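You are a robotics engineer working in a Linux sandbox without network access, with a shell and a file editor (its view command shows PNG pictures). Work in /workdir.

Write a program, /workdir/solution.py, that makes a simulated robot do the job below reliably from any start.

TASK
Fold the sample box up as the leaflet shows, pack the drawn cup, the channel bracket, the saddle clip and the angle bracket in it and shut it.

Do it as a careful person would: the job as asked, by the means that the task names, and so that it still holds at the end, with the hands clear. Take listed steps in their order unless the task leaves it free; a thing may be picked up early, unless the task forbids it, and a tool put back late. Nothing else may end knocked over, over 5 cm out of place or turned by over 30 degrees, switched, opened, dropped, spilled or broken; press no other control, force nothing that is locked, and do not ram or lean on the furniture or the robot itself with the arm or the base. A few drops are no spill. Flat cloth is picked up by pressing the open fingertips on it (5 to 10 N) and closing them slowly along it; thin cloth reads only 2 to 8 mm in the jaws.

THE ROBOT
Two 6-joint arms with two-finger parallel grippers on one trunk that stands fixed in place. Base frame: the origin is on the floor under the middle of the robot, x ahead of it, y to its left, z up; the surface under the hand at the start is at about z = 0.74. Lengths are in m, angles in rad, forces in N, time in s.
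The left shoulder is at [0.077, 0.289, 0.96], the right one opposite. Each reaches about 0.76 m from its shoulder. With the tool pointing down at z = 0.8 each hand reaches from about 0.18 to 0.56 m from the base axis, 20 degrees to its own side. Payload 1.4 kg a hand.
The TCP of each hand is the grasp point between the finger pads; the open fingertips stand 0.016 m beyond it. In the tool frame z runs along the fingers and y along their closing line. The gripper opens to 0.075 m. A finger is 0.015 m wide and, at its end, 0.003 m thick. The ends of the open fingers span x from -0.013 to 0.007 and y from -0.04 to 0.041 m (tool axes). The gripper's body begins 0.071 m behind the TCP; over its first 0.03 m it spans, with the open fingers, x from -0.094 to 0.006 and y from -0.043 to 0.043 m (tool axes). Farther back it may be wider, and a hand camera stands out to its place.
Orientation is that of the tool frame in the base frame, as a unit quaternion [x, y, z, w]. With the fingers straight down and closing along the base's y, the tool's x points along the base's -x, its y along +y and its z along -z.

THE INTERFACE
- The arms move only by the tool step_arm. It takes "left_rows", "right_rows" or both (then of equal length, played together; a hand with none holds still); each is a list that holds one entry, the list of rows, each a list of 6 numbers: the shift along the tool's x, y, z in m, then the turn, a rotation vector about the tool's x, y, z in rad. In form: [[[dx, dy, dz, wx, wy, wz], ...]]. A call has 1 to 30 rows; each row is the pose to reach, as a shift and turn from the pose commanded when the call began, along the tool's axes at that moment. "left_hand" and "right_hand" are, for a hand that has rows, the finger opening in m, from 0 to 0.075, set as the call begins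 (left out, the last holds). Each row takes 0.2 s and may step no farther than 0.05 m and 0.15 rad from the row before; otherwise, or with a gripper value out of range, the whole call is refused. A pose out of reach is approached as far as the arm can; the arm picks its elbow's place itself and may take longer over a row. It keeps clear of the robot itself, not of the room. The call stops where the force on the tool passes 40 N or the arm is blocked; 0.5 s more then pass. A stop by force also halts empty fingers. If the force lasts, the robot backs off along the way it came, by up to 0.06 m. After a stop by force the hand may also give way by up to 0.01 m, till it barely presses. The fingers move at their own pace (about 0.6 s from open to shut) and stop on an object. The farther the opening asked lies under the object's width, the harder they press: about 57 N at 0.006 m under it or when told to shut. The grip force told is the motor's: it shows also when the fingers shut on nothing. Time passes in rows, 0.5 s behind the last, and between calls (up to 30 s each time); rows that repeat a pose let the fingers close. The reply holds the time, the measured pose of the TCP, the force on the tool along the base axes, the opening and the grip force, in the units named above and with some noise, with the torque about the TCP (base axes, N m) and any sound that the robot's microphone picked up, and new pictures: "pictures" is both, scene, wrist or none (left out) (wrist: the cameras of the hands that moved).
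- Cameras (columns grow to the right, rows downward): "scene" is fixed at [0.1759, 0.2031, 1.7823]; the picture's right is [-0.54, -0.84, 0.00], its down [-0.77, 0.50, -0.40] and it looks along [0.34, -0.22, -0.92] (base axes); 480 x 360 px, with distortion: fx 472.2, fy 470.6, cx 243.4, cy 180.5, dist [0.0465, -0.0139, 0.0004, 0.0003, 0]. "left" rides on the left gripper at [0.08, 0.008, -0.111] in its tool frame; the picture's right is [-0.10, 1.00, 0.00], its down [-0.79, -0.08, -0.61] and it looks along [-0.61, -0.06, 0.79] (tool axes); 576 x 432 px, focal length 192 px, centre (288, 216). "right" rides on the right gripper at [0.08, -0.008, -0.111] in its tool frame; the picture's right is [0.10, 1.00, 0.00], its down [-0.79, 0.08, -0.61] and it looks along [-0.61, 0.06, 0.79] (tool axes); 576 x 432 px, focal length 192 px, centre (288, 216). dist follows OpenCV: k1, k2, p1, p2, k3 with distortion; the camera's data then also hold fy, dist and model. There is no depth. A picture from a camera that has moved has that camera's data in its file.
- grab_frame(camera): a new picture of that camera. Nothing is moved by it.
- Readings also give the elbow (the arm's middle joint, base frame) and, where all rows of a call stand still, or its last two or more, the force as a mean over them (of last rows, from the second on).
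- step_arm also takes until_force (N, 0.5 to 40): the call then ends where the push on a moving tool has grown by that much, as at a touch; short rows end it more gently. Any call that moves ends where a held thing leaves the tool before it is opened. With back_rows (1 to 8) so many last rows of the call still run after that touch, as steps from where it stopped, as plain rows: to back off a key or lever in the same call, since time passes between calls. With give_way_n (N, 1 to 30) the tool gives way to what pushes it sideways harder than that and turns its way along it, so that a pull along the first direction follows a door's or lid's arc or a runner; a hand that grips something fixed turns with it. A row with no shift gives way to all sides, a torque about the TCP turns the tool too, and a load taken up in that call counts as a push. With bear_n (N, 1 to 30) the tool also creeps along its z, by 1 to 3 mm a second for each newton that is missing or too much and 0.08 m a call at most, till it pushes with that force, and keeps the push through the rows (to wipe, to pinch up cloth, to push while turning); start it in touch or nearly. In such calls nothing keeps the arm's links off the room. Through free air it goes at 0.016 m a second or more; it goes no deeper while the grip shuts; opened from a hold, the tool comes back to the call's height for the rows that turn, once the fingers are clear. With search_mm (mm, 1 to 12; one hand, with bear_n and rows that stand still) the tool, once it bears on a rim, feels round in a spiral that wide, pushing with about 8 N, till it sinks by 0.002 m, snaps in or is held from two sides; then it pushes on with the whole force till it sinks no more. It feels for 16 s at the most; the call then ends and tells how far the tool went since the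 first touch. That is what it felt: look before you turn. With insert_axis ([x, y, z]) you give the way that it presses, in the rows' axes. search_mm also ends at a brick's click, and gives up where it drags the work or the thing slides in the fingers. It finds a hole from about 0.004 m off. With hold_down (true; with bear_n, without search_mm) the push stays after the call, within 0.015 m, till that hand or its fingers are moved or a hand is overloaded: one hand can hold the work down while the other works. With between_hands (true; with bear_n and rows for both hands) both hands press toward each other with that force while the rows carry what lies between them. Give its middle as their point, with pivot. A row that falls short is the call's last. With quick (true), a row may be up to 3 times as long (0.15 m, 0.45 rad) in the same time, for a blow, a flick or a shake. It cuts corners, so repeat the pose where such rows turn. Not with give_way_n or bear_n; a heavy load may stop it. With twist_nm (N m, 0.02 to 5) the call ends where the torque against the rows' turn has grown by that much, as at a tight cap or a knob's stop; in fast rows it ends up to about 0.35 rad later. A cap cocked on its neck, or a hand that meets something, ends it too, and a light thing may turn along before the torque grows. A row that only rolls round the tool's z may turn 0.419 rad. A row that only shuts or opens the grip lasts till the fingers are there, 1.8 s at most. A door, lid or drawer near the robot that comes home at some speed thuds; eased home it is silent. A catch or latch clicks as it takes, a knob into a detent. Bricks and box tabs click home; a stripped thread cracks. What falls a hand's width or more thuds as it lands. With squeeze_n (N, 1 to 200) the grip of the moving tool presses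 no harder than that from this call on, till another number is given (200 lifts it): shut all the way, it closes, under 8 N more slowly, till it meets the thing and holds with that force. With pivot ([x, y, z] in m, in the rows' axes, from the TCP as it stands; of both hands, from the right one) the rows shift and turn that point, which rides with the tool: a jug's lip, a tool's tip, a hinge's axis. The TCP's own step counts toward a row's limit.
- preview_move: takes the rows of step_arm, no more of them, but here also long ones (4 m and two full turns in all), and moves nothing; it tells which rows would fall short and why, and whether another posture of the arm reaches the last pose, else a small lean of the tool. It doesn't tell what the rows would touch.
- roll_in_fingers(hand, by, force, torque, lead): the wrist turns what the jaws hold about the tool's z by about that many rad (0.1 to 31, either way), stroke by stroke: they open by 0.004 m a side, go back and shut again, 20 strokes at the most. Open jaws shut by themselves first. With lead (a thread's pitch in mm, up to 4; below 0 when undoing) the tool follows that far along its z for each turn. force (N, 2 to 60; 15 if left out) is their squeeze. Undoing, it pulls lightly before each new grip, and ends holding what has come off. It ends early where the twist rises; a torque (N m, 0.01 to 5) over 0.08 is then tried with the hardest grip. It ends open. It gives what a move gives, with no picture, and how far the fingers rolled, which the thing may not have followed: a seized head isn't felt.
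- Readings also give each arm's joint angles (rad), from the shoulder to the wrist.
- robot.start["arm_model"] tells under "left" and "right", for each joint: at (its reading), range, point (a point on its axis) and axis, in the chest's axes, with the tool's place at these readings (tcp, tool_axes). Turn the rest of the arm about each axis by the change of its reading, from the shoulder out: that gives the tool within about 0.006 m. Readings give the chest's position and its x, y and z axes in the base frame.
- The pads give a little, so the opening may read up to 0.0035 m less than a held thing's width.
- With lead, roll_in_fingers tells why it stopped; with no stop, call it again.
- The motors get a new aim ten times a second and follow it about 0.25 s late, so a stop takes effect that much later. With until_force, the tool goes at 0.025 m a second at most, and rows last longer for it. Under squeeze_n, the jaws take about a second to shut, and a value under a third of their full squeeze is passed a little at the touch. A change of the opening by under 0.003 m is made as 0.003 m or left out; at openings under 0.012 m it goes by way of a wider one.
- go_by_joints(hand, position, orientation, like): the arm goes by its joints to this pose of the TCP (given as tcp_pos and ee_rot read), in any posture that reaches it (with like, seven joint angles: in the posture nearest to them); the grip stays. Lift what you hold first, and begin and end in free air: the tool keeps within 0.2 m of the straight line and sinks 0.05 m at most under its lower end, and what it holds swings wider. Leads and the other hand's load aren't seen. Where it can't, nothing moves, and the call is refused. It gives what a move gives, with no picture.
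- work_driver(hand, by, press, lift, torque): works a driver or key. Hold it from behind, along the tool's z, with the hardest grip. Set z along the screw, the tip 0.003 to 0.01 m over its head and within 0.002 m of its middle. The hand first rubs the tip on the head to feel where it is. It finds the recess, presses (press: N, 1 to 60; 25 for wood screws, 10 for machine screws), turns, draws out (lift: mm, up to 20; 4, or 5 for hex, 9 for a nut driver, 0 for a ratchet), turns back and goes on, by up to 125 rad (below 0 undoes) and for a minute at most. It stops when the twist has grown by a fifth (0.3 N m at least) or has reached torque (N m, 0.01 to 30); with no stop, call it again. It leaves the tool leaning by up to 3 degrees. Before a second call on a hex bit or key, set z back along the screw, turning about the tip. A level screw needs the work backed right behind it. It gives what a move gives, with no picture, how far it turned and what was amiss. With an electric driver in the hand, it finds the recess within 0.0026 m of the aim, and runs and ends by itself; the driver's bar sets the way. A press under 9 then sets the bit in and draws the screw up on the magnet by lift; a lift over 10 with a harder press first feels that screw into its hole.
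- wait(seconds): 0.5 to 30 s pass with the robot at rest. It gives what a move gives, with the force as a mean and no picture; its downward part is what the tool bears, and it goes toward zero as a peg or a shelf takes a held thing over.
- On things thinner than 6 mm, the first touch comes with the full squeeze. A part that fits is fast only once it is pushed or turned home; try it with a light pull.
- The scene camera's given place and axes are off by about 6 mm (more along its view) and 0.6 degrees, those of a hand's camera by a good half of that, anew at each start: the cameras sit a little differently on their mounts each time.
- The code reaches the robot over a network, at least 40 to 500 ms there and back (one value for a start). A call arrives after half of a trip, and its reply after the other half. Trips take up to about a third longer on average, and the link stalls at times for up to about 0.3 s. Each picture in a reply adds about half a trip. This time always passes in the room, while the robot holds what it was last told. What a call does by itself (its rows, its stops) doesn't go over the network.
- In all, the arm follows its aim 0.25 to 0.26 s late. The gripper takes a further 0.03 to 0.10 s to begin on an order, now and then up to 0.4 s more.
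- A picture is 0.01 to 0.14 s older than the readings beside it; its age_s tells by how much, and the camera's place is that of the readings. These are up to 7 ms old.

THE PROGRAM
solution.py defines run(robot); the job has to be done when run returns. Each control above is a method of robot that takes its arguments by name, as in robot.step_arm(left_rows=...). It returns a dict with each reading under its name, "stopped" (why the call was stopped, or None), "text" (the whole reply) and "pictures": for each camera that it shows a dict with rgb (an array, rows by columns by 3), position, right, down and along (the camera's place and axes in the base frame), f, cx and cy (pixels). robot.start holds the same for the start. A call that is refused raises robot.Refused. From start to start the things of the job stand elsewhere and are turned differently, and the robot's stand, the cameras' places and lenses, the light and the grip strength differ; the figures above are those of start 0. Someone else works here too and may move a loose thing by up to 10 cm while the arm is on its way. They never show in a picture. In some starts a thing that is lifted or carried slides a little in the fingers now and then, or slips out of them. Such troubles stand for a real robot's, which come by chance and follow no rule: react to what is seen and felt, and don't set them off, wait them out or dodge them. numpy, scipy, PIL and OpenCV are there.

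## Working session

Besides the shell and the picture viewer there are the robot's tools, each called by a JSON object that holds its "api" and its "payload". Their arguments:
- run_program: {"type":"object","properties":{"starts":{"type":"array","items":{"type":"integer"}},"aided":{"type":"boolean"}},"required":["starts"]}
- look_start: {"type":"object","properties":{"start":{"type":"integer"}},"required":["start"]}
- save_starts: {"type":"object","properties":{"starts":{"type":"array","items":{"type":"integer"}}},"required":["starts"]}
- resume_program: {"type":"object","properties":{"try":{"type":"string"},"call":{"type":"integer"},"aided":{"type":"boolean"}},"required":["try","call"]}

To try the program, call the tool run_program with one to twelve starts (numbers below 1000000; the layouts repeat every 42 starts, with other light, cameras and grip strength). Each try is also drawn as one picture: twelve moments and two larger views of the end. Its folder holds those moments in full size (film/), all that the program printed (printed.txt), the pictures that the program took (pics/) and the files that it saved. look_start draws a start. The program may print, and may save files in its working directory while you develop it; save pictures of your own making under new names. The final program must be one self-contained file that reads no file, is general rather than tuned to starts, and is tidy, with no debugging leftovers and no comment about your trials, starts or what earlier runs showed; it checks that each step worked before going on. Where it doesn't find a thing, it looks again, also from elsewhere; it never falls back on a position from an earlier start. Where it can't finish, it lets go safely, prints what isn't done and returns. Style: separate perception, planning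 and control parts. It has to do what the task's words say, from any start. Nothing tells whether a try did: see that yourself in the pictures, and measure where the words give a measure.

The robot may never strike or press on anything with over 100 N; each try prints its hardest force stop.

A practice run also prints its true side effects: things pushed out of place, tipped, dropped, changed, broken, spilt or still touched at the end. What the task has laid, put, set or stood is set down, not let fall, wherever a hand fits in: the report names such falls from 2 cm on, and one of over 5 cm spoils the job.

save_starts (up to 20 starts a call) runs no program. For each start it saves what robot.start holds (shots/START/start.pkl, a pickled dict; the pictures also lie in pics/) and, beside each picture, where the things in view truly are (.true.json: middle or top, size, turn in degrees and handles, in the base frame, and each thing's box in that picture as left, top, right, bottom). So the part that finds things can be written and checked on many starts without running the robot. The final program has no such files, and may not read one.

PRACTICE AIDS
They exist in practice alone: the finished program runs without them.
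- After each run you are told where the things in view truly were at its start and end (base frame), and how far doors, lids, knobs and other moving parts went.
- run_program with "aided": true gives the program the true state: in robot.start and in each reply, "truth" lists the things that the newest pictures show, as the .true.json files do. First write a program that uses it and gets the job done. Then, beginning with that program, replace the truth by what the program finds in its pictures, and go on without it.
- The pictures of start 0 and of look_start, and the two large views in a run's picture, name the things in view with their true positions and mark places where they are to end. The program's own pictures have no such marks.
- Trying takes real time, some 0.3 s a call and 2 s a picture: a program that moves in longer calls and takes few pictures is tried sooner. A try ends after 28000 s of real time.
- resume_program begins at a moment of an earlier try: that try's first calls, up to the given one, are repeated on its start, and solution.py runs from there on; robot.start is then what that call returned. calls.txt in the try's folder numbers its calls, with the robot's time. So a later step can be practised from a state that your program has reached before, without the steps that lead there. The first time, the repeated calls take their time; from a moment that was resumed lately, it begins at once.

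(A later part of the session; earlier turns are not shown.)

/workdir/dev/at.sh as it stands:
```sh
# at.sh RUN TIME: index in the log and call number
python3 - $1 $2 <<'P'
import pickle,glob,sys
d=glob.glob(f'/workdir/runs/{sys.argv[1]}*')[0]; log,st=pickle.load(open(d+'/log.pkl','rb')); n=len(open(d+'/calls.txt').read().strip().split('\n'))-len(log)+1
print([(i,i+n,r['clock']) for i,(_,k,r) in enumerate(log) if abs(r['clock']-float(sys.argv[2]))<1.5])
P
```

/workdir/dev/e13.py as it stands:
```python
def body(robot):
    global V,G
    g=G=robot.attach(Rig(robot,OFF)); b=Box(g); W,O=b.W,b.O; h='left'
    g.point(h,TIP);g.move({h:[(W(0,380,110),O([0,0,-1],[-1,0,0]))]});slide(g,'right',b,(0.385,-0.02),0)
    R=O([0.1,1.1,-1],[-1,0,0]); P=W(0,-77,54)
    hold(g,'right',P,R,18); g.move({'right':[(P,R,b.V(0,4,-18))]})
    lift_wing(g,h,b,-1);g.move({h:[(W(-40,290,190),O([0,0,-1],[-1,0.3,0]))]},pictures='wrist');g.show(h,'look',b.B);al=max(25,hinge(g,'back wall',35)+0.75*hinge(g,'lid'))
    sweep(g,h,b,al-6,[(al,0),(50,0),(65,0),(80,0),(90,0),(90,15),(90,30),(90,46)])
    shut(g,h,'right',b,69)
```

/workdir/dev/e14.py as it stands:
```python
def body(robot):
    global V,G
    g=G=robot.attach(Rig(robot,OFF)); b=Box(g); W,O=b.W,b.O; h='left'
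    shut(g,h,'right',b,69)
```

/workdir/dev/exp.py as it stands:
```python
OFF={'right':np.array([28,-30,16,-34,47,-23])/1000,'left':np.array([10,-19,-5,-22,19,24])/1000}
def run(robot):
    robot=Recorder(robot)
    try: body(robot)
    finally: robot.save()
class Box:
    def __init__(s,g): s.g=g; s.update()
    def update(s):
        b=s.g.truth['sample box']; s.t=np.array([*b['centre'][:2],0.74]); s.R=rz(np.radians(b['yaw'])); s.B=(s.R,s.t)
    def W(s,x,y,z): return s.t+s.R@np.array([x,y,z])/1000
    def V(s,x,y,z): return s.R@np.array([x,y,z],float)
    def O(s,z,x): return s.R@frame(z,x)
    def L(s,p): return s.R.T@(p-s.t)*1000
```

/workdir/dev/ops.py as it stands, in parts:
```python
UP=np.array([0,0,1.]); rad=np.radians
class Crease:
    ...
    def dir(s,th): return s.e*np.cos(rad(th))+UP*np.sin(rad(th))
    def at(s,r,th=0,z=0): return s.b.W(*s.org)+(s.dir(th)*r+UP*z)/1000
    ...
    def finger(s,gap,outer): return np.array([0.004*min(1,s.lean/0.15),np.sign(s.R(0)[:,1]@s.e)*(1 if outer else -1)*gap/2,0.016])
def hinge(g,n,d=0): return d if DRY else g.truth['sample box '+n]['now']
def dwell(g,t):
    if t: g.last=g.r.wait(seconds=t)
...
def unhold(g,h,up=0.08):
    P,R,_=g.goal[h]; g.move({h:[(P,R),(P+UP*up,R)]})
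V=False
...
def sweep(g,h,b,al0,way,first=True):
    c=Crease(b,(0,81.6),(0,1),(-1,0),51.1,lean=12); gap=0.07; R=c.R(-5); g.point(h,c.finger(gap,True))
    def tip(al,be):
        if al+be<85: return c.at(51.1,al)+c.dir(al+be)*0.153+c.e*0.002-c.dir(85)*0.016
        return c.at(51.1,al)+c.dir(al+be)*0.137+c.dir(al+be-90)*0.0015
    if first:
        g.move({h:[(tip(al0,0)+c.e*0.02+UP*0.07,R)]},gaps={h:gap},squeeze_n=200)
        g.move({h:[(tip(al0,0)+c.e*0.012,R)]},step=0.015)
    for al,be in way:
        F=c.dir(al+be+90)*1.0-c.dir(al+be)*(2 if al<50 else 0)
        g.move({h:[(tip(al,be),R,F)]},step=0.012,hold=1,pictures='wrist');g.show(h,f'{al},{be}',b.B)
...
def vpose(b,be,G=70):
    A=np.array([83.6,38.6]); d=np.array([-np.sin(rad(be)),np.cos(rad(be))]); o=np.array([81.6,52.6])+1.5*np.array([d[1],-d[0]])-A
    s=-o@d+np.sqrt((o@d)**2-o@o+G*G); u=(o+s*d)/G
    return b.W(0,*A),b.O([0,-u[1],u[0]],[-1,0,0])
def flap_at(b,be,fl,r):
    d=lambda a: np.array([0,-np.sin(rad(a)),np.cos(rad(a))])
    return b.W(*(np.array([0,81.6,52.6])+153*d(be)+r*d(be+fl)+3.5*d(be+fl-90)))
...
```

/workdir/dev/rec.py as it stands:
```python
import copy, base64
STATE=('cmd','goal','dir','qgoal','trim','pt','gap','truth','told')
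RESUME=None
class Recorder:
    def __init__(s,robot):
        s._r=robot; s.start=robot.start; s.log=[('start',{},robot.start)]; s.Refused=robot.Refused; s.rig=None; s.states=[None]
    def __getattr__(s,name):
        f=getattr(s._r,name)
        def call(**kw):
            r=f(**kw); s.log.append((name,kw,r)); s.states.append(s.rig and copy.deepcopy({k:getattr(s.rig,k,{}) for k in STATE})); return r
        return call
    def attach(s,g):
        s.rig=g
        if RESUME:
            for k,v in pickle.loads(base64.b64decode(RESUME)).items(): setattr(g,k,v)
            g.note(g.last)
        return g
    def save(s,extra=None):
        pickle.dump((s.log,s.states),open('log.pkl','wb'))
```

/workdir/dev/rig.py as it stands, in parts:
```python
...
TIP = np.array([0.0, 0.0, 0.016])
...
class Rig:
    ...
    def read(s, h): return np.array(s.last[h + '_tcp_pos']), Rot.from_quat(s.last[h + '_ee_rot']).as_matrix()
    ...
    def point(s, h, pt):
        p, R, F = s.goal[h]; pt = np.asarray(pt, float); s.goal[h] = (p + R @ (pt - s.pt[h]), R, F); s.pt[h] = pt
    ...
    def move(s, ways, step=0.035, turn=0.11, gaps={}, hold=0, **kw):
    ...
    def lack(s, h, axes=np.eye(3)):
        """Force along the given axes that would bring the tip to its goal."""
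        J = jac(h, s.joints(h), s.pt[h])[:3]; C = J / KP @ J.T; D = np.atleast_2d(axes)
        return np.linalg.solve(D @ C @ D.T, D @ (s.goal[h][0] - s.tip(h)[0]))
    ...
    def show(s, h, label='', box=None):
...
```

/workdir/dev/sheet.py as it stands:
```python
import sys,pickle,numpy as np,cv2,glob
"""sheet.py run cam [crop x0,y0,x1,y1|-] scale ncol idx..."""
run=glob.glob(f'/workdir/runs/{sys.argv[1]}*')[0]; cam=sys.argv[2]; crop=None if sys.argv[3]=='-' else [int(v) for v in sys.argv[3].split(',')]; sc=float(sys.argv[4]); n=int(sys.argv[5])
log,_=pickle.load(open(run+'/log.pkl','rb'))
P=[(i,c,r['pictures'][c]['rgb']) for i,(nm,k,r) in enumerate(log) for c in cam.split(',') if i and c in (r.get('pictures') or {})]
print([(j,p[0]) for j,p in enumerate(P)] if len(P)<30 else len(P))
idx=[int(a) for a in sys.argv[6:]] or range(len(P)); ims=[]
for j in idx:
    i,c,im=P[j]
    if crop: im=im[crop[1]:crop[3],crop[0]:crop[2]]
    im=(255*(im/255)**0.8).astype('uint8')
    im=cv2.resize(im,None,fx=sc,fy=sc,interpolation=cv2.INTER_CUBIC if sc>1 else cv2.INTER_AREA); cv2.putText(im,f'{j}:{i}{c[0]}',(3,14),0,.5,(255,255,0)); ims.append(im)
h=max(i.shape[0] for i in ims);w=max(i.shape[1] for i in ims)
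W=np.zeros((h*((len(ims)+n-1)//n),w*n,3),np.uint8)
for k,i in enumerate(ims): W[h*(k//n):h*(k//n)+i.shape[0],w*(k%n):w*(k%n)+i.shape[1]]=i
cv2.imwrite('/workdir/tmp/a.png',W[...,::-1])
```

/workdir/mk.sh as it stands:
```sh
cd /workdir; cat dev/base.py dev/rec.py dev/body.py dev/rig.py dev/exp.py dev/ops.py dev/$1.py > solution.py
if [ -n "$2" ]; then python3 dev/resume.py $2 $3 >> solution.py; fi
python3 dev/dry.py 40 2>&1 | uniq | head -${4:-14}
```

{"api": "resume_program", "payload": {"try": "runs/036_start40", "call": 360, "aided": true}}

```text
start 40: the program ran to its end; ended at 762 s after 15 calls; force stops 0; side effects: sample box lid is still touched; picture: runs/037_start40/film.png
truly, at the start (base frame, m): sample box middle [0.407, -0.031, 0.741], turned -6.0 degrees; drawn cup middle [0.383, -0.358, 0.749], turned 87.0 degrees; sample box inside top [0.407, -0.029, 0.743], turned -6.0 degrees; channel bracket middle [0.32, -0.323, 0.749], turned 113.0 degrees; saddle clip middle [0.374, 0.359, 0.749], turned -81.0 degrees; angle bracket middle [0.492, 0.403, 0.749], turned 139.0 degrees; sample box left front ear middle [0.284, -0.126, 0.741], turned to -0.0 degrees (shut 90.0, open 0.0); sample box front wall middle [0.395, -0.137, 0.741], turned to -0.0 degrees (shut 90.0, open 0.0); sample box left side middle [0.295, -0.019, 0.741], turned to 0.0 degrees (shut 90.0, open 0.0); sample box wall top middle [0.392, -0.166, 0.741], turned to -0.0 degrees (shut 90.0, open 0.0); sample box inner wall middle [0.389, -0.194, 0.741], turned to -0.0 degrees (shut 90.0, open 0.0); sample box left back ear middle [0.307, 0.087, 0.741], turned to 0.0 degrees (shut 90.0, open 0.0); sample box left lid wing middle [0.328, 0.191, 0.741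], turned to 0.0 degrees (shut 90.0, open 0.0); sample box right front ear middle [0.507, -0.149, 0.741], turned to -0.0 degrees (shut 90.0, open 0.0); sample box back wall middle [0.418, 0.076, 0.741], turned to -0.0 degrees (shut 90.0, open 0.0); sample box right side middle [0.518, -0.042, 0.741], turned to 0.0 degrees (shut 90.0, open 0.0)
truly, at the end (base frame, m): sample box middle [0.388, -0.034, 0.741], turned 0.0 degrees; drawn cup middle [0.383, -0.358, 0.749], turned 87.0 degrees; sample box inside top [0.388, -0.033, 0.743], turned 0.0 degrees; channel bracket middle [0.32, -0.323, 0.749], turned 113.0 degrees; saddle clip middle [0.374, 0.359, 0.749], turned -81.0 degrees; angle bracket middle [0.492, 0.403, 0.749], turned 139.0 degrees; sample box lid middle [0.388, 0.039, 0.854], turned to 56.4 degrees (shut 90.0, open 0.0); sample box lid flap middle [0.388, -0.014, 0.929], turned to 46.2 degrees (shut 90.0, open 0.0); sample box wall top middle [0.389, -0.113, 0.793], turned to 90.4 degrees (shut 90.0, open 0.0); sample box right lid wing middle [0.466, 0.021, 0.849], turned to 101.7 degrees (shut 90.0, open 0.0); sample box left lid wing middle [0.307, 0.02, 0.849], turned to 90.8 degrees (shut 90.0, open 0.0); sample box front wall middle [0.389, -0.116, 0.767], turned to 89.4 degrees (shut 90.0, open 0.0); sample box inner wall middle [0.389, -0.109, 0.767], turned to 88.8 degrees (shut 90.0, open 0.0); sample box back wall middle [0.388, 0.06, 0.764], turned to 59.6 degrees (shut 90.0, open 0.0); sample box right back ear middle [0.447, 0.045, 0.767], turned to 87.4 degrees (shut 90.0, open 0.0); sample box left back ear middle [0.33, 0.044, 0.767], turned to 89.5 degrees (shut 90.0, open 0.0)
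truly, parts that move: sample box left front ear turns from 90 (shut) to 0 (open) degrees: -0 at the start, -0 to 89.6 on the way, 89.6 at the end; sample box front wall turns from 90 (shut) to 0 (open) degrees: -0 at the start, -0 to 90 on the way, 89.4 at the end; sample box left side turns from 90 (shut) to 0 (open) degrees: 0 at the start, 0 to 90.2 on the way, 90.2 at the end; sample box wall top turns from 90 (shut) to 0 (open) degrees: -0 at the start, -0 to 91.6 on the way, 90.4 at the end; sample box inner wall turns from 90 (shut) to 0 (open) degrees: -0 at the start, -0 to 88.9 on the way, 88.8 at the end; sample box left back ear turns from 90 (shut) to 0 (open) degrees: 0 at the start, 0 to 90 on the way, 89.5 at the end; sample box left lid wing turns from 90 (shut) to 0 (open) degrees: 0 at the start, 0 to 99.6 on the way, 90.8 at the end; sample box right front ear turns from 90 (shut) to 0 (open) degrees: -0 at the start, -0 to -0 on the way, -0 at the end
tilted l t697 tip 1,-20,146 err 0,1,-3 gap 69.8 0 bw=90 l=46 (0.388, -0.016, 0.742, 0.0, 0)
vblock l t701 tip -0,84,40 err -0,0,2 gap 69.5 0 l=41 rbe=90 (0.388, -0.016, 0.741, 0.0, 0)
66 l t706 tip 1,82,45 err 1,-2,6 gap 69.8 0 l=52 (0.39, -0.025, 0.741, 0.0, 0)
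before r t707 tip -1,-83,109 err -1,-0,-0 gap 0.0 43  
pushed r t709 tip -5,-63,90 err -5,2,-0 gap 0.0 42 lf=74 
71 r t710 tip -2,-64,80 err -2,4,1 gap 0.0 43 l=54 lf=78 
76 r t711 tip -3,-68,66 err -3,3,-1 gap 0.0 43 l=59 
81 r t712 tip -3,-70,55 err -3,3,-1 gap 0.0 42 l=63 lf=79 
out r t714 tip -1,-114,116 err -1,-2,-0 gap 0.0 42 l=67 lf=46 (0.39, -0.026, 0.741, 0.0, 0)
down l t717 tip 0,83,51 err 0,-1,12 gap 69.5 0 l=85 
free l t730 tip -2,115,137 err -2,1,-2 gap 69.5 0 bw=60 l=56 (0.388, -0.034, 0.741, 0.0, 0)
free l t761 tip -0,115,139 err -0,1,1 gap 69.8 0 rbe=87
```

```bash
cd /workdir; cat >> dev/ops.py <<'E'
def shut2(g,h,f,b,x=-15):
    c=Crease(b,(x,81.6),(0,1),(-1,0),51.1,lean=12)
    def pose(be,s,tau,F=(0,0,0)): return c.at(51.1,90)+c.dir(90+be)*s/1000+c.dir(be)*0.0015,c.R(-tau),b.V(*F)
    for w in ((54,137,5,(0,-.5,-.5)),(60,130,6,(0,0,-1)),(62,105,8,(0,1,-1)),(64,88,8,(0,2,-1.5)),(68,78,8,(0,3,-2)),(72,77,8,(0,3,-2)),(75,77,8,(0,3,-2)),(79,80,7,(0,3,-2)),(81,100,2,(0,0,-2)),(83,110,-5,(0,0,-2))):
        g.move({h:[pose(*w)]},step=0.008,hold=1,pictures='wrist');g.show(h,str(w[:2]),b.B)
    P,R,_=g.goal[h]
    g.move({h:[(P+UP*0.05,R)]},step=0.015,pictures='wrist');g.show(h,'up',b.B)
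    g.point(h,TIP);R=c.R(15);P=b.W(x,-50,54)
    g.move({h:[(P+UP*0.07,R)]},gaps={h:0.0})
    g.move({h:[(P,R,-UP*3)]},step=0.01,hold=2,pictures='wrist');g.show(h,'down',b.B)
    dwell(g,10)
    g.move({h:[(P+UP*0.08,R)]},step=0.015,pictures='wrist');g.show(h,'free',b.B)
    unhold(g,f);dwell(g,30)
    g.move({h:[g.goal[h]],f:[g.goal[f]]},pictures='both');g.show(h,'free',b.B)
E
sed -i "s/c=Crease(b,(0,81.6),(0,1),(-1,0),51.1,lean=12); gap=0.07/c=Crease(b,(-15,81.6),(0,1),(-1,0),51.1,lean=12); gap=0.07/" dev/ops.py
sed -i "s/R=O(\[0.1,1.1,-1\],\[-1,0,0\]); P=W(0,-77,54)/R=O([0.2,1.6,-1],[-1,0,0]); P=W(35,-77,55)/; s/    shut(g,h,'right',b,69)/    shut2(g,h,'right',b)/; s/    lift_wing(g,h,b,-1);/    g.quiet=1;lift_wing(g,h,b,-1);/; s/(90,30),(90,46)\])/(90,30),(90,46)]);g.quiet=0/" dev/e13.py; sh mk.sh e13 031 129 12
```

```text
slid pinch lifted off look 35.0,0 50,0 65,0 80,0 90,0 90,15 90,30 90,46 (54, 137) (60, 130) (62, 105) (64, 88) (68, 78) (72, 77) (75, 77) (79, 80) !! near 2 4 0.028 shelf 0.082
(81, 100) !! near 1 3 0.006 shelf 0.08
(83, 110) !! near 0 4 0.012 shelf 0.084
up !! reach  left -0.01 -0.1 3
!! reach  left -0.02 -0.2 3
!! reach  left -0.01 -0.2 3
!! reach  left -0.01 -0.1 3
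!! reach  left -0.0 -0.1 3
!! reach  left -0.0 -0.0 3
!! near 6 9 0.013 shelf 0.072
down !! reach  left -0.0 -0.1 3
!! reach  left -0.01 -0.1 3
```

```bash
cd /workdir; python3 - <<'P'
s=open('dev/ops.py').read()
s=s.replace(",(81,100,2,(0,0,-2)),(83,110,-5,(0,0,-2)))",",(80,90,4,(0,0,-2)))")
a=s.index("    g.move({h:[(P+UP*0.05,R)]},step=0.015,pictures='wrist');g.show(h,'up',b.B)")
s=s[:a]+"""    g.move({h:[(P+UP*0.05+b.V(0,0.01,0),R),(P+UP*0.08+b.V(0,0.1,0),c.R(20))]},step=0.015,pictures='wrist');g.show(h,'up',b.B)
    P,R,_=g.goal[f];R2=b.O([0.1,0.4,-1],[-1,0,0]);P2=b.W(0,-52,54)
    g.move({f:[(P,R),(P+b.V(0,-0.015,0.02),R),(P+UP*0.08,R2),(P2+UP*0.06,R2)]},pictures='wrist');g.show(f,'over',b.B)
    g.move({f:[(P2,R2,-UP*3)]},step=0.01,hold=2,pictures='wrist');g.show(f,'down',b.B)
    dwell(g,10)
    g.move({f:[(P2+UP*0.08,R2)]},step=0.015,pictures='wrist');g.show(f,'free',b.B)
    dwell(g,30)
    g.move({h:[g.goal[h]],f:[g.goal[f]]},pictures='both');g.show(h,'free',b.B)
"""
open('dev/ops.py','w').write(s)
P
sh mk.sh e13 031 129 12
```

```text
slid pinch lifted off look 35.0,0 50,0 65,0 80,0 90,0 90,15 90,30 90,46 (54, 137) (60, 130) (62, 105) (64, 88) (68, 78) (72, 77) (75, 77) (79, 80) (80, 90) up !! near 15 16 0.006 shelf 0.114
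over !! near 2 8 0.005 shelf 0.108
down !! near 1 6 0.005 shelf 0.111
free !! near 0 1 0.009 shelf 0.114
free 
```

{"api": "resume_program", "payload": {"try": "runs/031_start40", "call": 330, "aided": true}}

```text
start 40: the program ran to its end; ended at 760 s after 46 calls; force stops 0; side effects: sample box flap is still touched; picture: runs/038_start40/film.png
truly, at the start (base frame, m): sample box middle [0.407, -0.031, 0.741], turned -6.0 degrees; drawn cup middle [0.383, -0.358, 0.749], turned 87.0 degrees; sample box inside top [0.407, -0.029, 0.743], turned -6.0 degrees; channel bracket middle [0.32, -0.323, 0.749], turned 113.0 degrees; saddle clip middle [0.374, 0.359, 0.749], turned -81.0 degrees; angle bracket middle [0.492, 0.403, 0.749], turned 139.0 degrees; sample box left front ear middle [0.284, -0.126, 0.741], turned to -0.0 degrees (shut 90.0, open 0.0); sample box front wall middle [0.395, -0.137, 0.741], turned to -0.0 degrees (shut 90.0, open 0.0); sample box left side middle [0.295, -0.019, 0.741], turned to 0.0 degrees (shut 90.0, open 0.0); sample box wall top middle [0.392, -0.166, 0.741], turned to -0.0 degrees (shut 90.0, open 0.0); sample box inner wall middle [0.389, -0.194, 0.741], turned to -0.0 degrees (shut 90.0, open 0.0); sample box left back ear middle [0.307, 0.087, 0.741], turned to 0.0 degrees (shut 90.0, open 0.0); sample box left lid wing middle [0.328, 0.191, 0.741], turned to 0.0 degrees (shut 90.0, open 0.0); sample box right front ear middle [0.507, -0.149, 0.741], turned to -0.0 degrees (shut 90.0, open 0.0); sample box back wall middle [0.418, 0.076, 0.741], turned to -0.0 degrees (shut 90.0, open 0.0); sample box right side middle [0.518, -0.042, 0.741], turned to 0.0 degrees (shut 90.0, open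 0.0)
truly, at the end (base frame, m): sample box middle [0.401, 0.063, 0.741], turned -7.0 degrees; drawn cup middle [0.383, -0.358, 0.749], turned 87.0 degrees; sample box inside top [0.401, 0.065, 0.743], turned -7.0 degrees; channel bracket middle [0.32, -0.323, 0.749], turned 113.0 degrees; saddle clip middle [0.374, 0.359, 0.749], turned -81.0 degrees; angle bracket middle [0.492, 0.403, 0.749], turned 139.0 degrees; sample box lid flap middle [0.395, 0.015, 0.875], turned to 71.7 degrees (shut 90.0, open 0.0); sample box lid middle [0.404, 0.092, 0.84], turned to 59.8 degrees (shut 90.0, open 0.0); sample box left lid wing middle [0.321, 0.087, 0.826], turned to 90.6 degrees (shut 90.0, open 0.0); sample box wall top middle [0.391, -0.015, 0.793], turned to 90.3 degrees (shut 90.0, open 0.0); sample box inner wall middle [0.391, -0.011, 0.767], turned to 88.9 degrees (shut 90.0, open 0.0); sample box front wall middle [0.39, -0.018, 0.767], turned to 89.4 degrees (shut 90.0, open 0.0); sample box left side middle [0.315, 0.074, 0.767], turned to 90.2 degrees (shut 90.0, open 0.0); sample box right side middle [0.487, 0.052, 0.767], turned to 89.2 degrees (shut 90.0, open 0.0); sample box left back ear middle [0.353, 0.148, 0.767], turned to 89.6 degrees (shut 90.0, open 0.0); sample box back wall middle [0.411, 0.148, 0.767], turned to 81.9 degrees (shut 90.0, open 0.0)
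truly, parts that move: sample box left front ear turns from 90 (shut) to 0 (open) degrees: -0 at the start, -0 to -0 on the way, -0 at the end; sample box front wall turns from 90 (shut) to 0 (open) degrees: -0 at the start, -0 to 90.5 on the way, 89.4 at the end; sample box left side turns from 90 (shut) to 0 (open) degrees: 0 at the start, 0 to 90.2 on the way, 90.2 at the end; sample box wall top turns from 90 (shut) to 0 (open) degrees: -0 at the start, -0 to 91.7 on the way, 90.3 at the end; sample box inner wall turns from 90 (shut) to 0 (open) degrees: -0 at the start, -0 to 88.9 on the way, 88.9 at the end; sample box left back ear turns from 90 (shut) to 0 (open) degrees: 0 at the start, 0 to 89.7 on the way, 89.6 at the end; sample box left lid wing turns from 90 (shut) to 0 (open) degrees: 0 at the start, 0 to 99.6 on the way, 90.6 at the end; sample box right front ear turns from 90 (shut) to 0 (open) degrees: -0 at the start, -0 to -0 on the way, -0 at the end
slid r t646 tip -13,48,117 err -1,-1,1 gap 35.3 0  (0.389, -0.022, 0.742, -1.0, 0)
l=-1; (54, 137) l t697 tip -15,-26,136 err 0,2,2 gap 69.8 0 l=48 (0.392, -0.033, 0.745, -1.0, 2)
(60, 130) l t698 tip -16,-28,116 err -1,2,-3 gap 69.5 1 l=57 (0.392, -0.033, 0.741, -1.0, 0)
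(62, 105) l t700 tip -15,-10,103 err 0,0,-1 gap 69.8 0 l=60 lf=74 (0.392, -0.032, 0.741, -1.0, 0)
(64, 88) l t701 tip -18,12,89 err -3,9,-4 gap 69.8 0 l=67 (0.39, -0.007, 0.741, -2.0, 0)
(68, 78) l t702 tip -20,27,76 err -5,17,-7 gap 69.5 0 l=75 lf=71 (0.388, 0.009, 0.741, -3.0, 0)
(72, 77) l t703 tip -21,27,74 err -6,18,-3 gap 69.5 0  (0.388, 0.01, 0.741, -3.0, 0)
(75, 77) l t704 tip -22,27,68 err -7,19,-6 gap 69.5 0 l=80 lf=69 
(79, 80) l t706 tip -22,26,65 err -7,22,-4 gap 69.8 1 l=81 lf=63 
(80, 90) l t707 tip -19,1,65 err -4,7,-5 gap 69.8 0 lf=62 (0.392, -0.013, 0.741, -1.0, 0)
up l t710 tip -16,92,150 err -1,-1,1 gap 69.5 0 l=60 lf=71 (0.4, 0.062, 0.741, -7.0, 0)
over r t714 tip -0,-52,113 err -0,0,-1 gap 0.0 43  (0.4, 0.063, 0.741, -7.0, 0)
down r t716 tip -4,-57,46 err -4,-5,-8 gap 0.0 43  
free r t728 tip 0,-54,133 err 0,-2,-1 gap 0.0 43  
free l t760 tip -15,92,151 err -0,-1,1 gap 69.8 0 bw=82 (0.401, 0.063, 0.741, -7.0, 0)
```

```bash
cd /workdir; python3 - <<'P'
import pickle
exec(open('dev/base.py').read())
log,st=pickle.load(open('runs/038_start40/log.pkl','rb'))
for i,(n,k,r) in enumerate(log[:37]):
    b=[t for t in r.get('truth') or [] if t['name']=='sample box']
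    if i>8 and (b or i<14): print(i,r['clock'],np.array(r['right_tcp_pos'])*1000,b and (b[0]['centre'],b[0]['tilt']))
P
python3 dev/sheet.py 038 left - 0.6 4 4 8 11 12 13 14 15 16 >/dev/null
```

```text
9 649.5 [ 425.3 -121.5  823. ] ([0.389, -0.022, 0.742], 0)
10 652.0 [ 424.8 -122.5  803.5] ([0.389, -0.021, 0.742], 0)
11 653.0 [ 422.8 -120.6  803.5] ([0.389, -0.021, 0.741], 0)
12 656.6 [ 422.7 -120.5  803.5] ([0.389, -0.021, 0.741], 0)
13 658.0 [ 422.6 -120.5  803.5] ([0.389, -0.021, 0.741], 0)
14 662.0 [ 422.5 -120.4  803.5] ([0.389, -0.021, 0.741], 0)
15 665.2 [ 424.5 -124.2  802.9] ([0.387, -0.019, 0.751], 7)
16 670.9 [ 424.2 -123.4  803.2] ([0.387, -0.019, 0.75], 6)
17 672.7 [ 407.2 -132.5  755.3] ([0.39, -0.012, 0.742], 0)
18 674.1 [ 407.3 -132.6  755.5] ([0.39, -0.014, 0.741], 0)
19 675.3 [ 407.3 -132.6  755.5] ([0.39, -0.014, 0.741], 0)
20 678.4 [ 407.3 -132.6  755.5] ([0.39, -0.014, 0.741], 0)
21 679.9 [ 407.3 -132.6  755.5] ([0.39, -0.014, 0.741], 0)
22 681.5 [ 407.3 -132.6  755.5] ([0.39, -0.014, 0.741], 0)
23 683.0 [ 407.3 -132.6  755.5] ([0.391, -0.023, 0.741], 0)
24 685.4 [ 407.3 -132.6  755.5] ([0.391, -0.033, 0.746], 3)
25 687.3 [ 407.3 -132.6  755.5] ([0.391, -0.033, 0.745], 2)
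26 689.1 [ 407.3 -132.6  755.5] ([0.391, -0.033, 0.744], 2)
27 690.6 [ 407.3 -132.6  755.5] ([0.391, -0.033, 0.747], 4)
28 692.1 [ 407.3 -132.5  755.5] ([0.391, -0.033, 0.749], 5)
29 693.5 [ 407.3 -132.6  755.5] ([0.391, -0.033, 0.747], 4)
30 695.2 [ 407.3 -132.5  755.5] ([0.392, -0.033, 0.745], 2)
31 696.6 [ 407.3 -132.5  755.6] ([0.392, -0.033, 0.745], 2)
32 697.9 [ 407.3 -132.5  755.6] ([0.392, -0.033, 0.741], 0)
33 699.6 [ 407.3 -132.5  755.6] ([0.392, -0.032, 0.741], 0)
34 701.0 [ 407.3 -132.5  755.6] ([0.39, -0.007, 0.741], 0)
35 702.3 [ 407.3 -132.5  755.6] ([0.388, 0.009, 0.741], 0)
36 703.3 [ 407.3 -132.5  755.6] ([0.388, 0.01, 0.741], 0)
```

View /workdir/tmp/a.png

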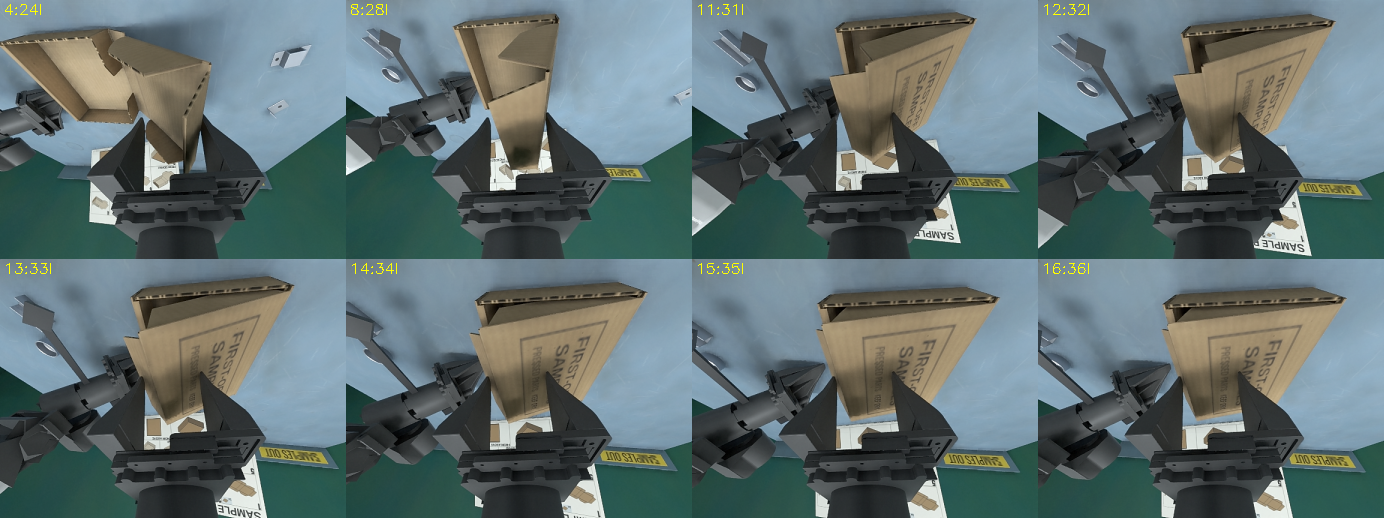

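```bash
cd /workdir; python3 - <<'P'
s=open('dev/ops.py').read()
s=s[:s.index('def flap_at')]+'''def shut3(g,h,f,b):
    P,R=vpose(b,50); g.move({h:[(g.goal[h][0],R)]})
    g.move({h:[(P+b.V(0,0.012,0.022),R),(P+b.V(0,0.014,0),R),(P,R)]},step=0.015,pictures='wrist');g.show(h,'vblock',b.B)
    unhold(g,f,0.16)
    c=Crease(b,(0,81.6),(0,1),(-1,0),51.1,lean=12); g.point(f,c.finger(0.075,True))
    def pose(be,s,tau,F=(0,0,0),up=0): return c.at(51.1,90,up)+c.dir(90+be)*s/1000+c.dir(be)*0.0015,c.R(tau),b.V(*F)
    g.move({f:[pose(42,130,5,up=55)]},gaps={f:0.075},pictures='wrist');g.show(f,'above',b.B)
    g.move({f:[pose(42,130,5),pose(52,132,7,(0,0,-.5)),pose(60,135,10,(0,0,-1))]},step=0.012,pictures='wrist');g.show(f,'60',b.B)
    g.pt[f]=c.finger(0.05,True)
    g.move({f:[pose(60,135,10,(0,0,-1))]},gaps={f:0.05},hold=2,pictures='wrist');g.show(f,'gap',b.B)
    for w in ((64,118,12,(0,1,-1.5)),(68,101,12,(0,3,-2)),(72,101,12,(0,3,-2)),(76,102,12,(0,3,-2)),(80,104,12,(0,3,-2)),(82,116,8,(0,0,-2))):
        g.move({f:[pose(*w)],h:[(P,R,b.V(0,-w[3][1]/2,0))]},step=0.008,hold=1,pictures='wrist');g.show(f,str(w[:2]),b.B)
    g.move({f:[pose(82,120,8,up=50)]},step=0.015,pictures='wrist');g.show(f,'up',b.B)
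    g.move({h:[(P+b.V(0,0.05,0.05),R),(P+b.V(0,0.1,0.1),R)]},pictures='wrist');g.show(h,'away',b.B)
    g.point(f,TIP)
    g.move({f:[pose(90,135,15,up=70)]},gaps={f:0.0})
    g.move({f:[pose(90,135,15,(0,0,-3))]},step=0.01,hold=2,pictures='wrist');g.show(f,'down',b.B)
    dwell(g,10)
    g.move({f:[pose(90,135,15,up=70)]},step=0.015,pictures='wrist');g.show(f,'free',b.B)
    dwell(g,30)
    g.move({h:[g.goal[h]],f:[g.goal[f]]},pictures='both');g.show(h,'free',b.B)
'''
open('dev/ops.py','w').write(s)
P
sed -i "s/shut(g,h,'right',b,69)/g.goal['right']=(*g.tip('right'),np.zeros(3));shut3(g,h,'right',b)/" dev/e14.py; sh dev/at.sh 038 695;  sh mk.sh e14 038 30 12
```

```text
[(30, 360, 695.2)]
vblock above 60 gap (64, 118) (68, 101) (72, 101) (76, 102) (80, 104) (82, 116) up away down free free 
```

{"api": "resume_program", "payload": {"try": "runs/038_start40", "call": 360, "aided": true}}

```text
start 40: the program ran to its end; ended at 767 s after 20 calls; force stops 0; side effects: sample box lid is still touched; sample box flap is still touched; picture: runs/039_start40/film.png
truly, at the start (base frame, m): sample box middle [0.407, -0.031, 0.741], turned -6.0 degrees; drawn cup middle [0.383, -0.358, 0.749], turned 87.0 degrees; sample box inside top [0.407, -0.029, 0.743], turned -6.0 degrees; channel bracket middle [0.32, -0.323, 0.749], turned 113.0 degrees; saddle clip middle [0.374, 0.359, 0.749], turned -81.0 degrees; angle bracket middle [0.492, 0.403, 0.749], turned 139.0 degrees; sample box left front ear middle [0.284, -0.126, 0.741], turned to -0.0 degrees (shut 90.0, open 0.0); sample box front wall middle [0.395, -0.137, 0.741], turned to -0.0 degrees (shut 90.0, open 0.0); sample box left side middle [0.295, -0.019, 0.741], turned to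 0.0 degrees (shut 90.0, open 0.0); sample box wall top middle [0.392, -0.166, 0.741], turned to -0.0 degrees (shut 90.0, open 0.0); sample box inner wall middle [0.389, -0.194, 0.741], turned to -0.0 degrees (shut 90.0, open 0.0); sample box left back ear middle [0.307, 0.087, 0.741], turned to 0.0 degrees (shut 90.0, open 0.0); sample box left lid wing middle [0.328, 0.191, 0.741], turned to 0.0 degrees (shut 90.0, open 0.0); sample box right front ear middle [0.507, -0.149, 0.741], turned to -0.0 degrees (shut 90.0, open 0.0); sample box back wall middle [0.418, 0.076, 0.741], turned to -0.0 degrees (shut 90.0, open 0.0); sample box right side middle [0.518, -0.042, 0.741], turned to 0.0 degrees (shut 90.0, open 0.0)
truly, at the end (base frame, m): sample box middle [0.379, -0.186, 0.752], turned -1.0 degrees; drawn cup middle [0.383, -0.358, 0.749], turned 87.0 degrees; sample box inside top [0.379, -0.184, 0.753], turned -1.0 degrees; channel bracket middle [0.32, -0.323, 0.749], turned 113.0 degrees; saddle clip middle [0.374, 0.359, 0.749], turned -81.0 degrees; angle bracket middle [0.492, 0.403, 0.749], turned 139.0 degrees; sample box lid middle [0.384, -0.078, 0.859], turned to 73.2 degrees (shut 90.0, open 0.0); sample box lid flap middle [0.385, -0.094, 0.913], turned to 172.0 degrees (shut 90.0, open 0.0); sample box right lid wing middle [0.461, -0.099, 0.856], turned to 101.9 degrees (shut 90.0, open 0.0); sample box left lid wing middle [0.305, -0.096, 0.86], turned to 99.5 degrees (shut 90.0, open 0.0); sample box back wall middle [0.381, -0.082, 0.772], turned to 24.8 degrees (shut 90.0, open 0.0); sample box right back ear middle [0.44, -0.109, 0.783], turned to 85.7 degrees (shut 90.0, open 0.0); sample box left back ear middle [0.323, -0.109, 0.786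], turned to 89.8 degrees (shut 90.0, open 0.0); sample box right side middle [0.467, -0.189, 0.775], turned to 89.3 degrees (shut 90.0, open 0.0); sample box left side middle [0.293, -0.187, 0.779], turned to 90.2 degrees (shut 90.0, open 0.0); sample box wall top middle [0.379, -0.269, 0.795], turned to 90.3 degrees (shut 90.0, open 0.0)
truly, parts that move: sample box left front ear turns from 90 (shut) to 0 (open) degrees: -0 at the start, -0 to -0 on the way, -0 at the end; sample box front wall turns from 90 (shut) to 0 (open) degrees: -0 at the start, -0 to 89.4 on the way, 89.4 at the end; sample box left side turns from 90 (shut) to 0 (open) degrees: 0 at the start, 0 to 90.2 on the way, 90.2 at the end; sample box wall top turns from 90 (shut) to 0 (open) degrees: -0 at the start, -0 to 91.7 on the way, 90.3 at the end; sample box inner wall turns from 90 (shut) to 0 (open) degrees: -0 at the start, -0 to 88.9 on the way, 88.9 at the end; sample box left back ear turns from 90 (shut) to 0 (open) degrees: 0 at the start, 0 to 126 on the way, 89.8 at the end; sample box left lid wing turns from 90 (shut) to 0 (open) degrees: 0 at the start, 0 to 103.9 on the way, 99.5 at the end; sample box right front ear turns from 90 (shut) to 0 (open) degrees: -0 at the start, -0 to -0 on the way, -0 at the end
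vblock l t701 tip 1,85,41 err 1,1,2 gap 69.8 0 l=41 rbe=90 (0.39, -0.034, 0.741, 0.0, 0)
above r t705 tip -0,-5,204 err -0,-1,-1 gap 74.9 0  (0.39, -0.035, 0.741, 0.0, 0)
60 r t707 tip 0,-32,122 err 0,3,1 gap 74.9 0 l=54 (0.39, -0.046, 0.741, 0.0, 0)
gap r t709 tip 2,-20,138 err 2,14,17 gap 51.5 8 bw=87 l=45 lf=96 (0.393, -0.053, 0.741, 1.0, 0)
(64, 118) r t710 tip 2,-7,125 err 2,16,19 gap 50.4 2 bw=78 l=58 lf=111 
(68, 101) r t712 tip 3,9,107 err 3,20,15 gap 50.4 2 lf=130 
(72, 101) r t713 tip 4,8,103 err 4,22,18 gap 50.4 2 bw=80 lf=133 (0.394, -0.053, 0.741, 1.0, 0)
(76, 102) r t714 tip 5,9,100 err 5,26,21 gap 50.4 2 lf=135 
(80, 104) r t715 tip 6,9,96 err 6,30,24 gap 50.4 2 bw=81 l=60 lf=138 
(82, 116) r t716 tip 8,-5,89 err 8,28,19 gap 51.1 6 bw=90 l=56 lf=144 (0.394, -0.055, 0.741, 1.0, 0)
up r t718 tip 0,-34,123 err 0,3,3 gap 50.0 1 bw=78 l=44 lf=125 (0.386, -0.11, 0.741, -1.0, 0)
away l t720 tip 0,184,140 err 0,0,1 gap 69.5 0  (0.386, -0.111, 0.741, 0.0, 0)
down r t723 tip 7,-35,97 err 7,18,43 gap 7.2 58 bw=20 l=88 lbe=96 lf=172 (0.388, -0.165, 0.741, -1.0, 0)
free r t735 tip -0,-52,125 err -0,2,0 gap 7.2 58 bw=25 l=74 lbe=90 llw=100 rbe=86 (0.377, -0.186, 0.751, -1.0, 5)
free l t767 tip 2,185,142 err 2,1,4 gap 69.5 0  (0.379, -0.186, 0.752, -1.0, 6)
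```

```bash
cd /workdir; python3 dev/sheet.py 039 right 60,20,516,330 0.75 4 0 1 2 3 4 6 8 9
```

```text
[(0, 4), (1, 5), (2, 6), (3, 7), (4, 8), (5, 9), (6, 10), (7, 11), (8, 12), (9, 13), (10, 16), (11, 18), (12, 20)]
```

View /workdir/tmp/a.png

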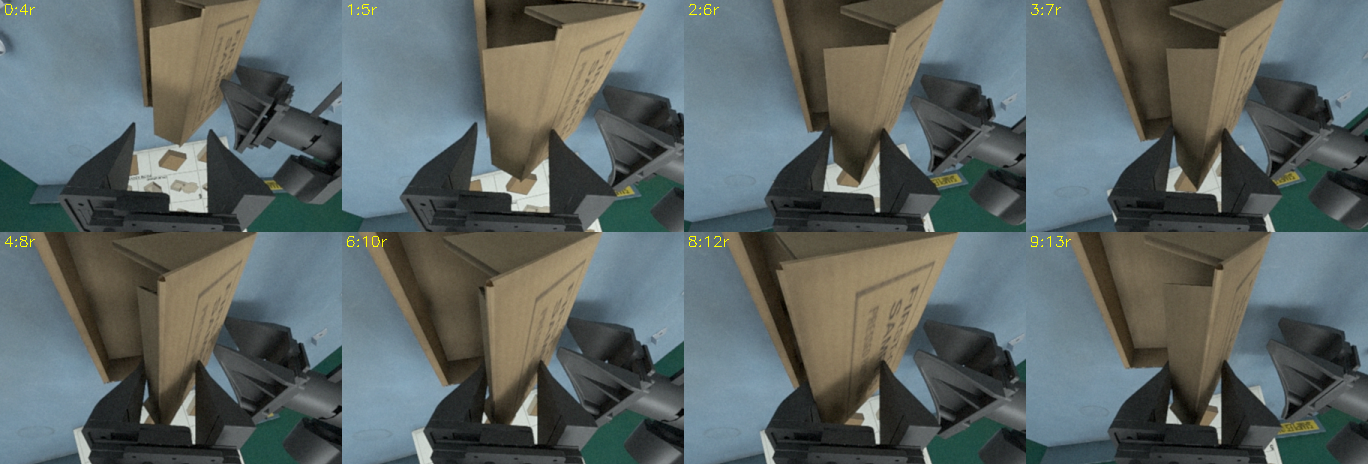

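```bash
cd /workdir; python3 - <<'P'
s=open('dev/ops.py').read()
s=s[:s.index('def shut3')]+'''def shut4(g,h,f,b,fl):
    P,R=vpose(b,48); g.move({h:[(g.goal[h][0],R)]})
    g.move({h:[(P+b.V(0,0.012,0.022),R),(P+b.V(0,0.014,0),R),(P+b.V(0,0.003,0),R)]},step=0.015,pictures='wrist');g.show(h,'vblock',b.B)
    c=Crease(b,(0,81.6),(0,1),(-1,0),51.1); g.point(h,c.finger(0.07,False)); S=0.058
    def lid(be,N,Fy=0): return c.at(51.1,90)+c.dir(90+be)*S+c.dir(be)*0.0015,vpose(b,be)[1],-UP*N+b.V(0,Fy,0)
    def flap(be,a,r): return c.at(51.1,90)+c.dir(90+be)*0.153+(r*c.dir(90+be+a)+3.5*c.dir(be+a))/1000
    N=1
    for be in (48,54,60,66,66,66):
        g.move({h:[lid(be,N)]},turn=0.06,hold=1,pictures='wrist');g.show(h,f'{be} N{N:.1f}',b.B)
        N=np.clip(N+0.8*g.lack(h,-UP)[0],0,10)
    b.update(); now=hinge(g,'lid',66); Rf=b.O([0.1,0.9,-1],[-1,0,0])
    unhold(g,f,0.04)
    g.move({f:[(flap(now,fl-30,26)+b.V(0,-0.03,0.01),Rf),(flap(now,fl-30,26),Rf)]},pictures='wrist');g.show(f,'before',b.B)
    T=0
    for be,a,r in ((now,fl+5,26),(now,90,26),(now,100,26),(now,110,26),(now,110,26),(71,108,25),(76,105,24),(81,101,22)):
        g.move({f:[(flap(be,a,r),Rf,b.V(0,T,0))],h:[lid(66+be-now,N,-T/2)]},step=0.006,hold=1,pictures='wrist');g.show(f,f'{be:.0f},{a} T{T:.1f}',b.B)
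        T=np.clip(T+0.8*g.lack(f,b.V(0,1,0))[0]+0.5*(a<110 and be==now),0,7)
    Pf=g.goal[f][0]
    g.move({f:[(Pf+b.V(0,-0.02,0.01),Rf),(Pf+b.V(0,-0.04,0.06),Rf)],h:[lid(147-now,N)]},step=0.012,pictures='wrist');g.show(f,'out',b.B)
    P,R,_=g.goal[h]
    g.move({h:[(P+b.V(0,0.02,0.03),R),(P+b.V(0,0.1,0.1),R)]},step=0.02,pictures='wrist');g.show(h,'away',b.B)
    b.update();P=b.W(0,-54,54);R=b.O([0.1,0.5,-1],[-1,0,0])
    g.move({f:[(P+UP*0.07,R)]})
    g.move({f:[(P,R,-UP*3)]},step=0.01,hold=2,pictures='wrist');g.show(f,'down',b.B)
    dwell(g,10)
    g.move({f:[(P+UP*0.07,R)]},step=0.015,pictures='wrist');g.show(f,'free',b.B)
    dwell(g,30)
    g.move({h:[g.goal[h]],f:[g.goal[f]]},pictures='both');g.show(h,'free',b.B)
'''
open('dev/ops.py','w').write(s)
P
sed -i "s/shut3(g,h,'right',b)/shut4(g,h,'right',b,69)/" dev/e14.py;  sh mk.sh e14 038 30 12
```

```text
vblock 48 N1.0 54 N0.5 60 N1.0 66 N1.2 66 N0.0 66 N0.0 before 66,74 T0.0 66,90 T0.5 66,100 T0.6 66,110 T0.6 66,110 T0.1 71,108 T0.0 76,105 T0.6 81,101 T0.5 out away down free free 
```

{"api": "resume_program", "payload": {"try": "runs/038_start40", "call": 360, "aided": true}}

```text
start 40: the program ran to its end; ended at 774 s after 26 calls; force stops 0; side effects: none; picture: runs/040_start40/film.png
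truly, at the start (base frame, m): sample box middle [0.407, -0.031, 0.741], turned -6.0 degrees; drawn cup middle [0.383, -0.358, 0.749], turned 87.0 degrees; sample box inside top [0.407, -0.029, 0.743], turned -6.0 degrees; channel bracket middle [0.32, -0.323, 0.749], turned 113.0 degrees; saddle clip middle [0.374, 0.359, 0.749], turned -81.0 degrees; angle bracket middle [0.492, 0.403, 0.749], turned 139.0 degrees; sample box left front ear middle [0.284, -0.126, 0.741], turned to -0.0 degrees (shut 90.0, open 0.0); sample box front wall middle [0.395, -0.137, 0.741], turned to -0.0 degrees (shut 90.0, open 0.0); sample box left side middle [0.295, -0.019, 0.741], turned to 0.0 degrees (shut 90.0, open 0.0); sample box wall top middle [0.392, -0.166, 0.741], turned to -0.0 degrees (shut 90.0, open 0.0); sample box inner wall middle [0.389, -0.194, 0.741], turned to -0.0 degrees (shut 90.0, open 0.0); sample box left back ear middle [0.307, 0.087, 0.741], turned to 0.0 degrees (shut 90.0, open 0.0); sample box left lid wing middle [0.328, 0.191, 0.741], turned to 0.0 degrees (shut 90.0, open 0.0); sample box right front ear middle [0.507, -0.149, 0.741], turned to -0.0 degrees (shut 90.0, open 0.0); sample box back wall middle [0.418, 0.076, 0.741], turned to -0.0 degrees (shut 90.0, open 0.0); sample box right side middle [0.518, -0.042, 0.741], turned to 0.0 degrees (shut 90.0, open 0.0)
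truly, at the end (base frame, m): sample box middle [0.383, -0.046, 0.741], turned 1.0 degrees; drawn cup middle [0.383, -0.358, 0.749], turned 87.0 degrees; sample box inside top [0.383, -0.044, 0.743], turned 1.0 degrees; channel bracket middle [0.32, -0.323, 0.749], turned 113.0 degrees; saddle clip middle [0.374, 0.359, 0.749], turned -81.0 degrees; angle bracket middle [0.492, 0.403, 0.749], turned 139.0 degrees; sample box wall top middle [0.385, -0.124, 0.793], turned to 90.4 degrees (shut 90.0, open 0.0); sample box lid middle [0.381, 0.052, 0.856], turned to 50.4 degrees (shut 90.0, open 0.0); sample box inner wall middle [0.384, -0.12, 0.767], turned to 88.8 degrees (shut 90.0, open 0.0); sample box front wall middle [0.385, -0.127, 0.767], turned to 89.4 degrees (shut 90.0, open 0.0); sample box lid flap middle [0.382, 0.017, 0.939], turned to 55.7 degrees (shut 90.0, open 0.0); sample box right lid wing middle [0.46, 0.034, 0.856], turned to 101.7 degrees (shut 90.0, open 0.0); sample box left lid wing middle [0.3, 0.031, 0.856], turned to 90.6 degrees (shut 90.0, open 0.0); sample box right side middle [0.47, -0.044, 0.767], turned to 89.3 degrees (shut 90.0, open 0.0); sample box left side middle [0.297, -0.047, 0.767], turned to 90.2 degrees (shut 90.0, open 0.0); sample box back wall middle [0.381, 0.052, 0.762], turned to 51.6 degrees (shut 90.0, open 0.0)
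truly, parts that move: sample box left front ear turns from 90 (shut) to 0 (open) degrees: -0 at the start, -0 to 89.6 on the way, 89.6 at the end; sample box front wall turns from 90 (shut) to 0 (open) degrees: -0 at the start, -0 to 89.5 on the way, 89.4 at the end; sample box left side turns from 90 (shut) to 0 (open) degrees: 0 at the start, 0 to 90.2 on the way, 90.2 at the end; sample box wall top turns from 90 (shut) to 0 (open) degrees: -0 at the start, -0 to 90.4 on the way, 90.4 at the end; sample box inner wall turns from 90 (shut) to 0 (open) degrees: -0 at the start, -0 to 88.8 on the way, 88.8 at the end; sample box left back ear turns from 90 (shut) to 0 (open) degrees: 0 at the start, 0 to 90 on the way, 89.6 at the end; sample box left lid wing turns from 90 (shut) to 0 (open) degrees: 0 at the start, 0 to 90.6 on the way, 90.6 at the end; sample box right front ear turns from 90 (shut) to 0 (open) degrees: -0 at the start, -0 to -0 on the way, -0 at the end
vblock l t701 tip 3,86,43 err 3,-0,4 gap 69.5 0 l=37 rbe=90 (0.39, -0.033, 0.742, 0.0, 0)
48 N1.0 l t702 tip 3,41,94 err 3,1,1 gap 69.8 0 l=41 (0.388, -0.034, 0.741, 1.0, 0)
54 N1.2 l t703 tip 4,38,90 err 4,2,2 gap 69.8 0 l=46 
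60 N1.5 l t704 tip 3,33,85 err 3,1,2 gap 69.8 0 l=54 
66 N1.8 l t706 tip 3,31,81 err 3,2,3 gap 69.8 0 l=58 
66 N2.4 l t707 tip 3,31,80 err 3,1,2 gap 69.8 0  
66 N2.8 l t708 tip 3,31,78 err 3,2,1 gap 69.8 0 l=60 
before r t711 tip -2,-76,125 err -2,1,-3 gap 0.0 43  
60,74 T0.0 r t712 tip -0,-72,112 err -0,0,-1 gap 0.0 43 l=69 (0.386, -0.033, 0.741, 1.0, 0)
60,90 T0.5 r t713 tip -1,-67,107 err -1,0,-1 gap 0.0 42  
60,100 T0.9 r t714 tip -1,-62,104 err -1,1,-1 gap 0.0 42  
60,110 T1.1 r t716 tip -1,-61,104 err -1,-2,0 gap 0.0 43  
60,110 T1.7 r t717 tip -1,-60,103 err -1,-1,-1 gap 0.0 43 bw=89 l=71 
71,108 T1.9 r t719 tip -0,-62,82 err -0,5,5 gap 0.0 42 bw=90 l=78 
76,105 T0.5 r t720 tip -0,-66,70 err -0,4,5 gap 0.0 42 l=83 lf=56 
81,101 T0.0 r t722 tip -0,-67,63 err -0,5,9 gap 0.0 43 l=86 lf=39 
out r t724 tip 1,-111,115 err 1,2,1 gap 0.0 42  
away l t726 tip -1,125,155 err -1,1,-2 gap 69.5 0 bw=52 l=50 lf=56 (0.383, -0.046, 0.741, 1.0, 0)
down r t730 tip -6,-59,45 err -6,-5,-9 gap 0.0 42  
free r t742 tip 0,-56,123 err 0,-2,-1 gap 0.0 43  
free l t774 tip 7,137,159 err 2,1,1 gap 69.5 0
```

```bash
cd /workdir; python3 - <<'P'
import pickle
exec(open('dev/base.py').read())
log,st=pickle.load(open('runs/040_start40/log.pkl','rb'))
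for i,(n,k,r) in enumerate(log[:21]):
    T={t['name'][11:]:t for t in r.get('truth') or []}
    if i>6: print(i,r['clock'],np.array(r['left_tcp_pos'])*1000,np.array(r['right_tcp_pos'])*1000,[(k,T[k]['now']) for k in ('lid','lid flap','back wall') if k in T])
P
python3 dev/sheet.py 040 right 60,20,516,330 0.75 4 0 1 2 4 5 6 7 8
```

```text
7 706.6 [395.7  38.3 814.7] [ 407.2 -132.6  755.5] [('lid', 58.8), ('lid flap', 68.1), ('back wall', 90.5)]
8 707.8 [395.6  38.5 813.2] [ 407.2 -132.6  755.5] [('lid', 60.2), ('lid flap', 68.1), ('back wall', 90.5)]
9 709.1 [395.6  38.7 812.9] [ 403.8 -132.5  794.1] [('lid', 60.4), ('lid flap', 68.1), ('back wall', 90.5)]
10 710.6 [395.6  39.  812.8] [ 390.9 -124.   883.7] [('lid', 60.6), ('lid flap', 68.1), ('back wall', 90.5)]
11 712.1 [389.6  38.6 805.7] [ 392.8 -119.9  871.3] [('lid', 68.6), ('lid flap', 68.1), ('back wall', 90.5)]
12 713.4 [389.5  38.4 805.8] [ 392.1 -114.7  865.9] [('lid', 68.7), ('lid flap', 68.1), ('back wall', 90.5)]
13 714.5 [389.4  38.5 806. ] [ 392.3 -110.2  863. ] [('lid', 68.5), ('lid flap', 68.1), ('back wall', 90.5)]
14 715.6 [389.4  38.7 805.8] [ 392.1 -109.2  862.5] [('lid', 69.2), ('lid flap', 68.1), ('back wall', 90.1)]
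15 716.8 [389.1  39.4 805.5] [ 392.3 -107.5  861.6] [('lid', 71.2), ('lid flap', 68.1), ('back wall', 88.8)]
16 718.7 [388.2  34.8 804.7] [ 392.4 -110.   840.4] [('lid', 78.3), ('lid flap', 68.1), ('back wall', 90.5)]
17 720.2 [388.7  35.  803.7] [ 392.6 -114.3  828.3] [('lid', 83.0), ('lid flap', 56.3), ('back wall', 90.5)]
18 721.6 [388.3  34.8 803.6] [ 392.7 -115.8  821.1] [('lid', 85.7), ('lid flap', 39.2), ('back wall', 90.5)]
19 723.7 [388.2  34.9 803.5] [ 394.5 -158.6  874.7] [('lid', 85.6), ('lid flap', 39.8), ('back wall', 90.5)]
20 726.0 [382.2 131.  902.7] [ 394.6 -158.9  875.1] [('lid', 50.4), ('lid flap', 55.7), ('back wall', 51.6)]
[(0, 10), (1, 11), (2, 12), (3, 13), (4, 14), (5, 15), (6, 16), (7, 17), (8, 18), (9, 19), (10, 22), (11, 24), (12, 26)]
```

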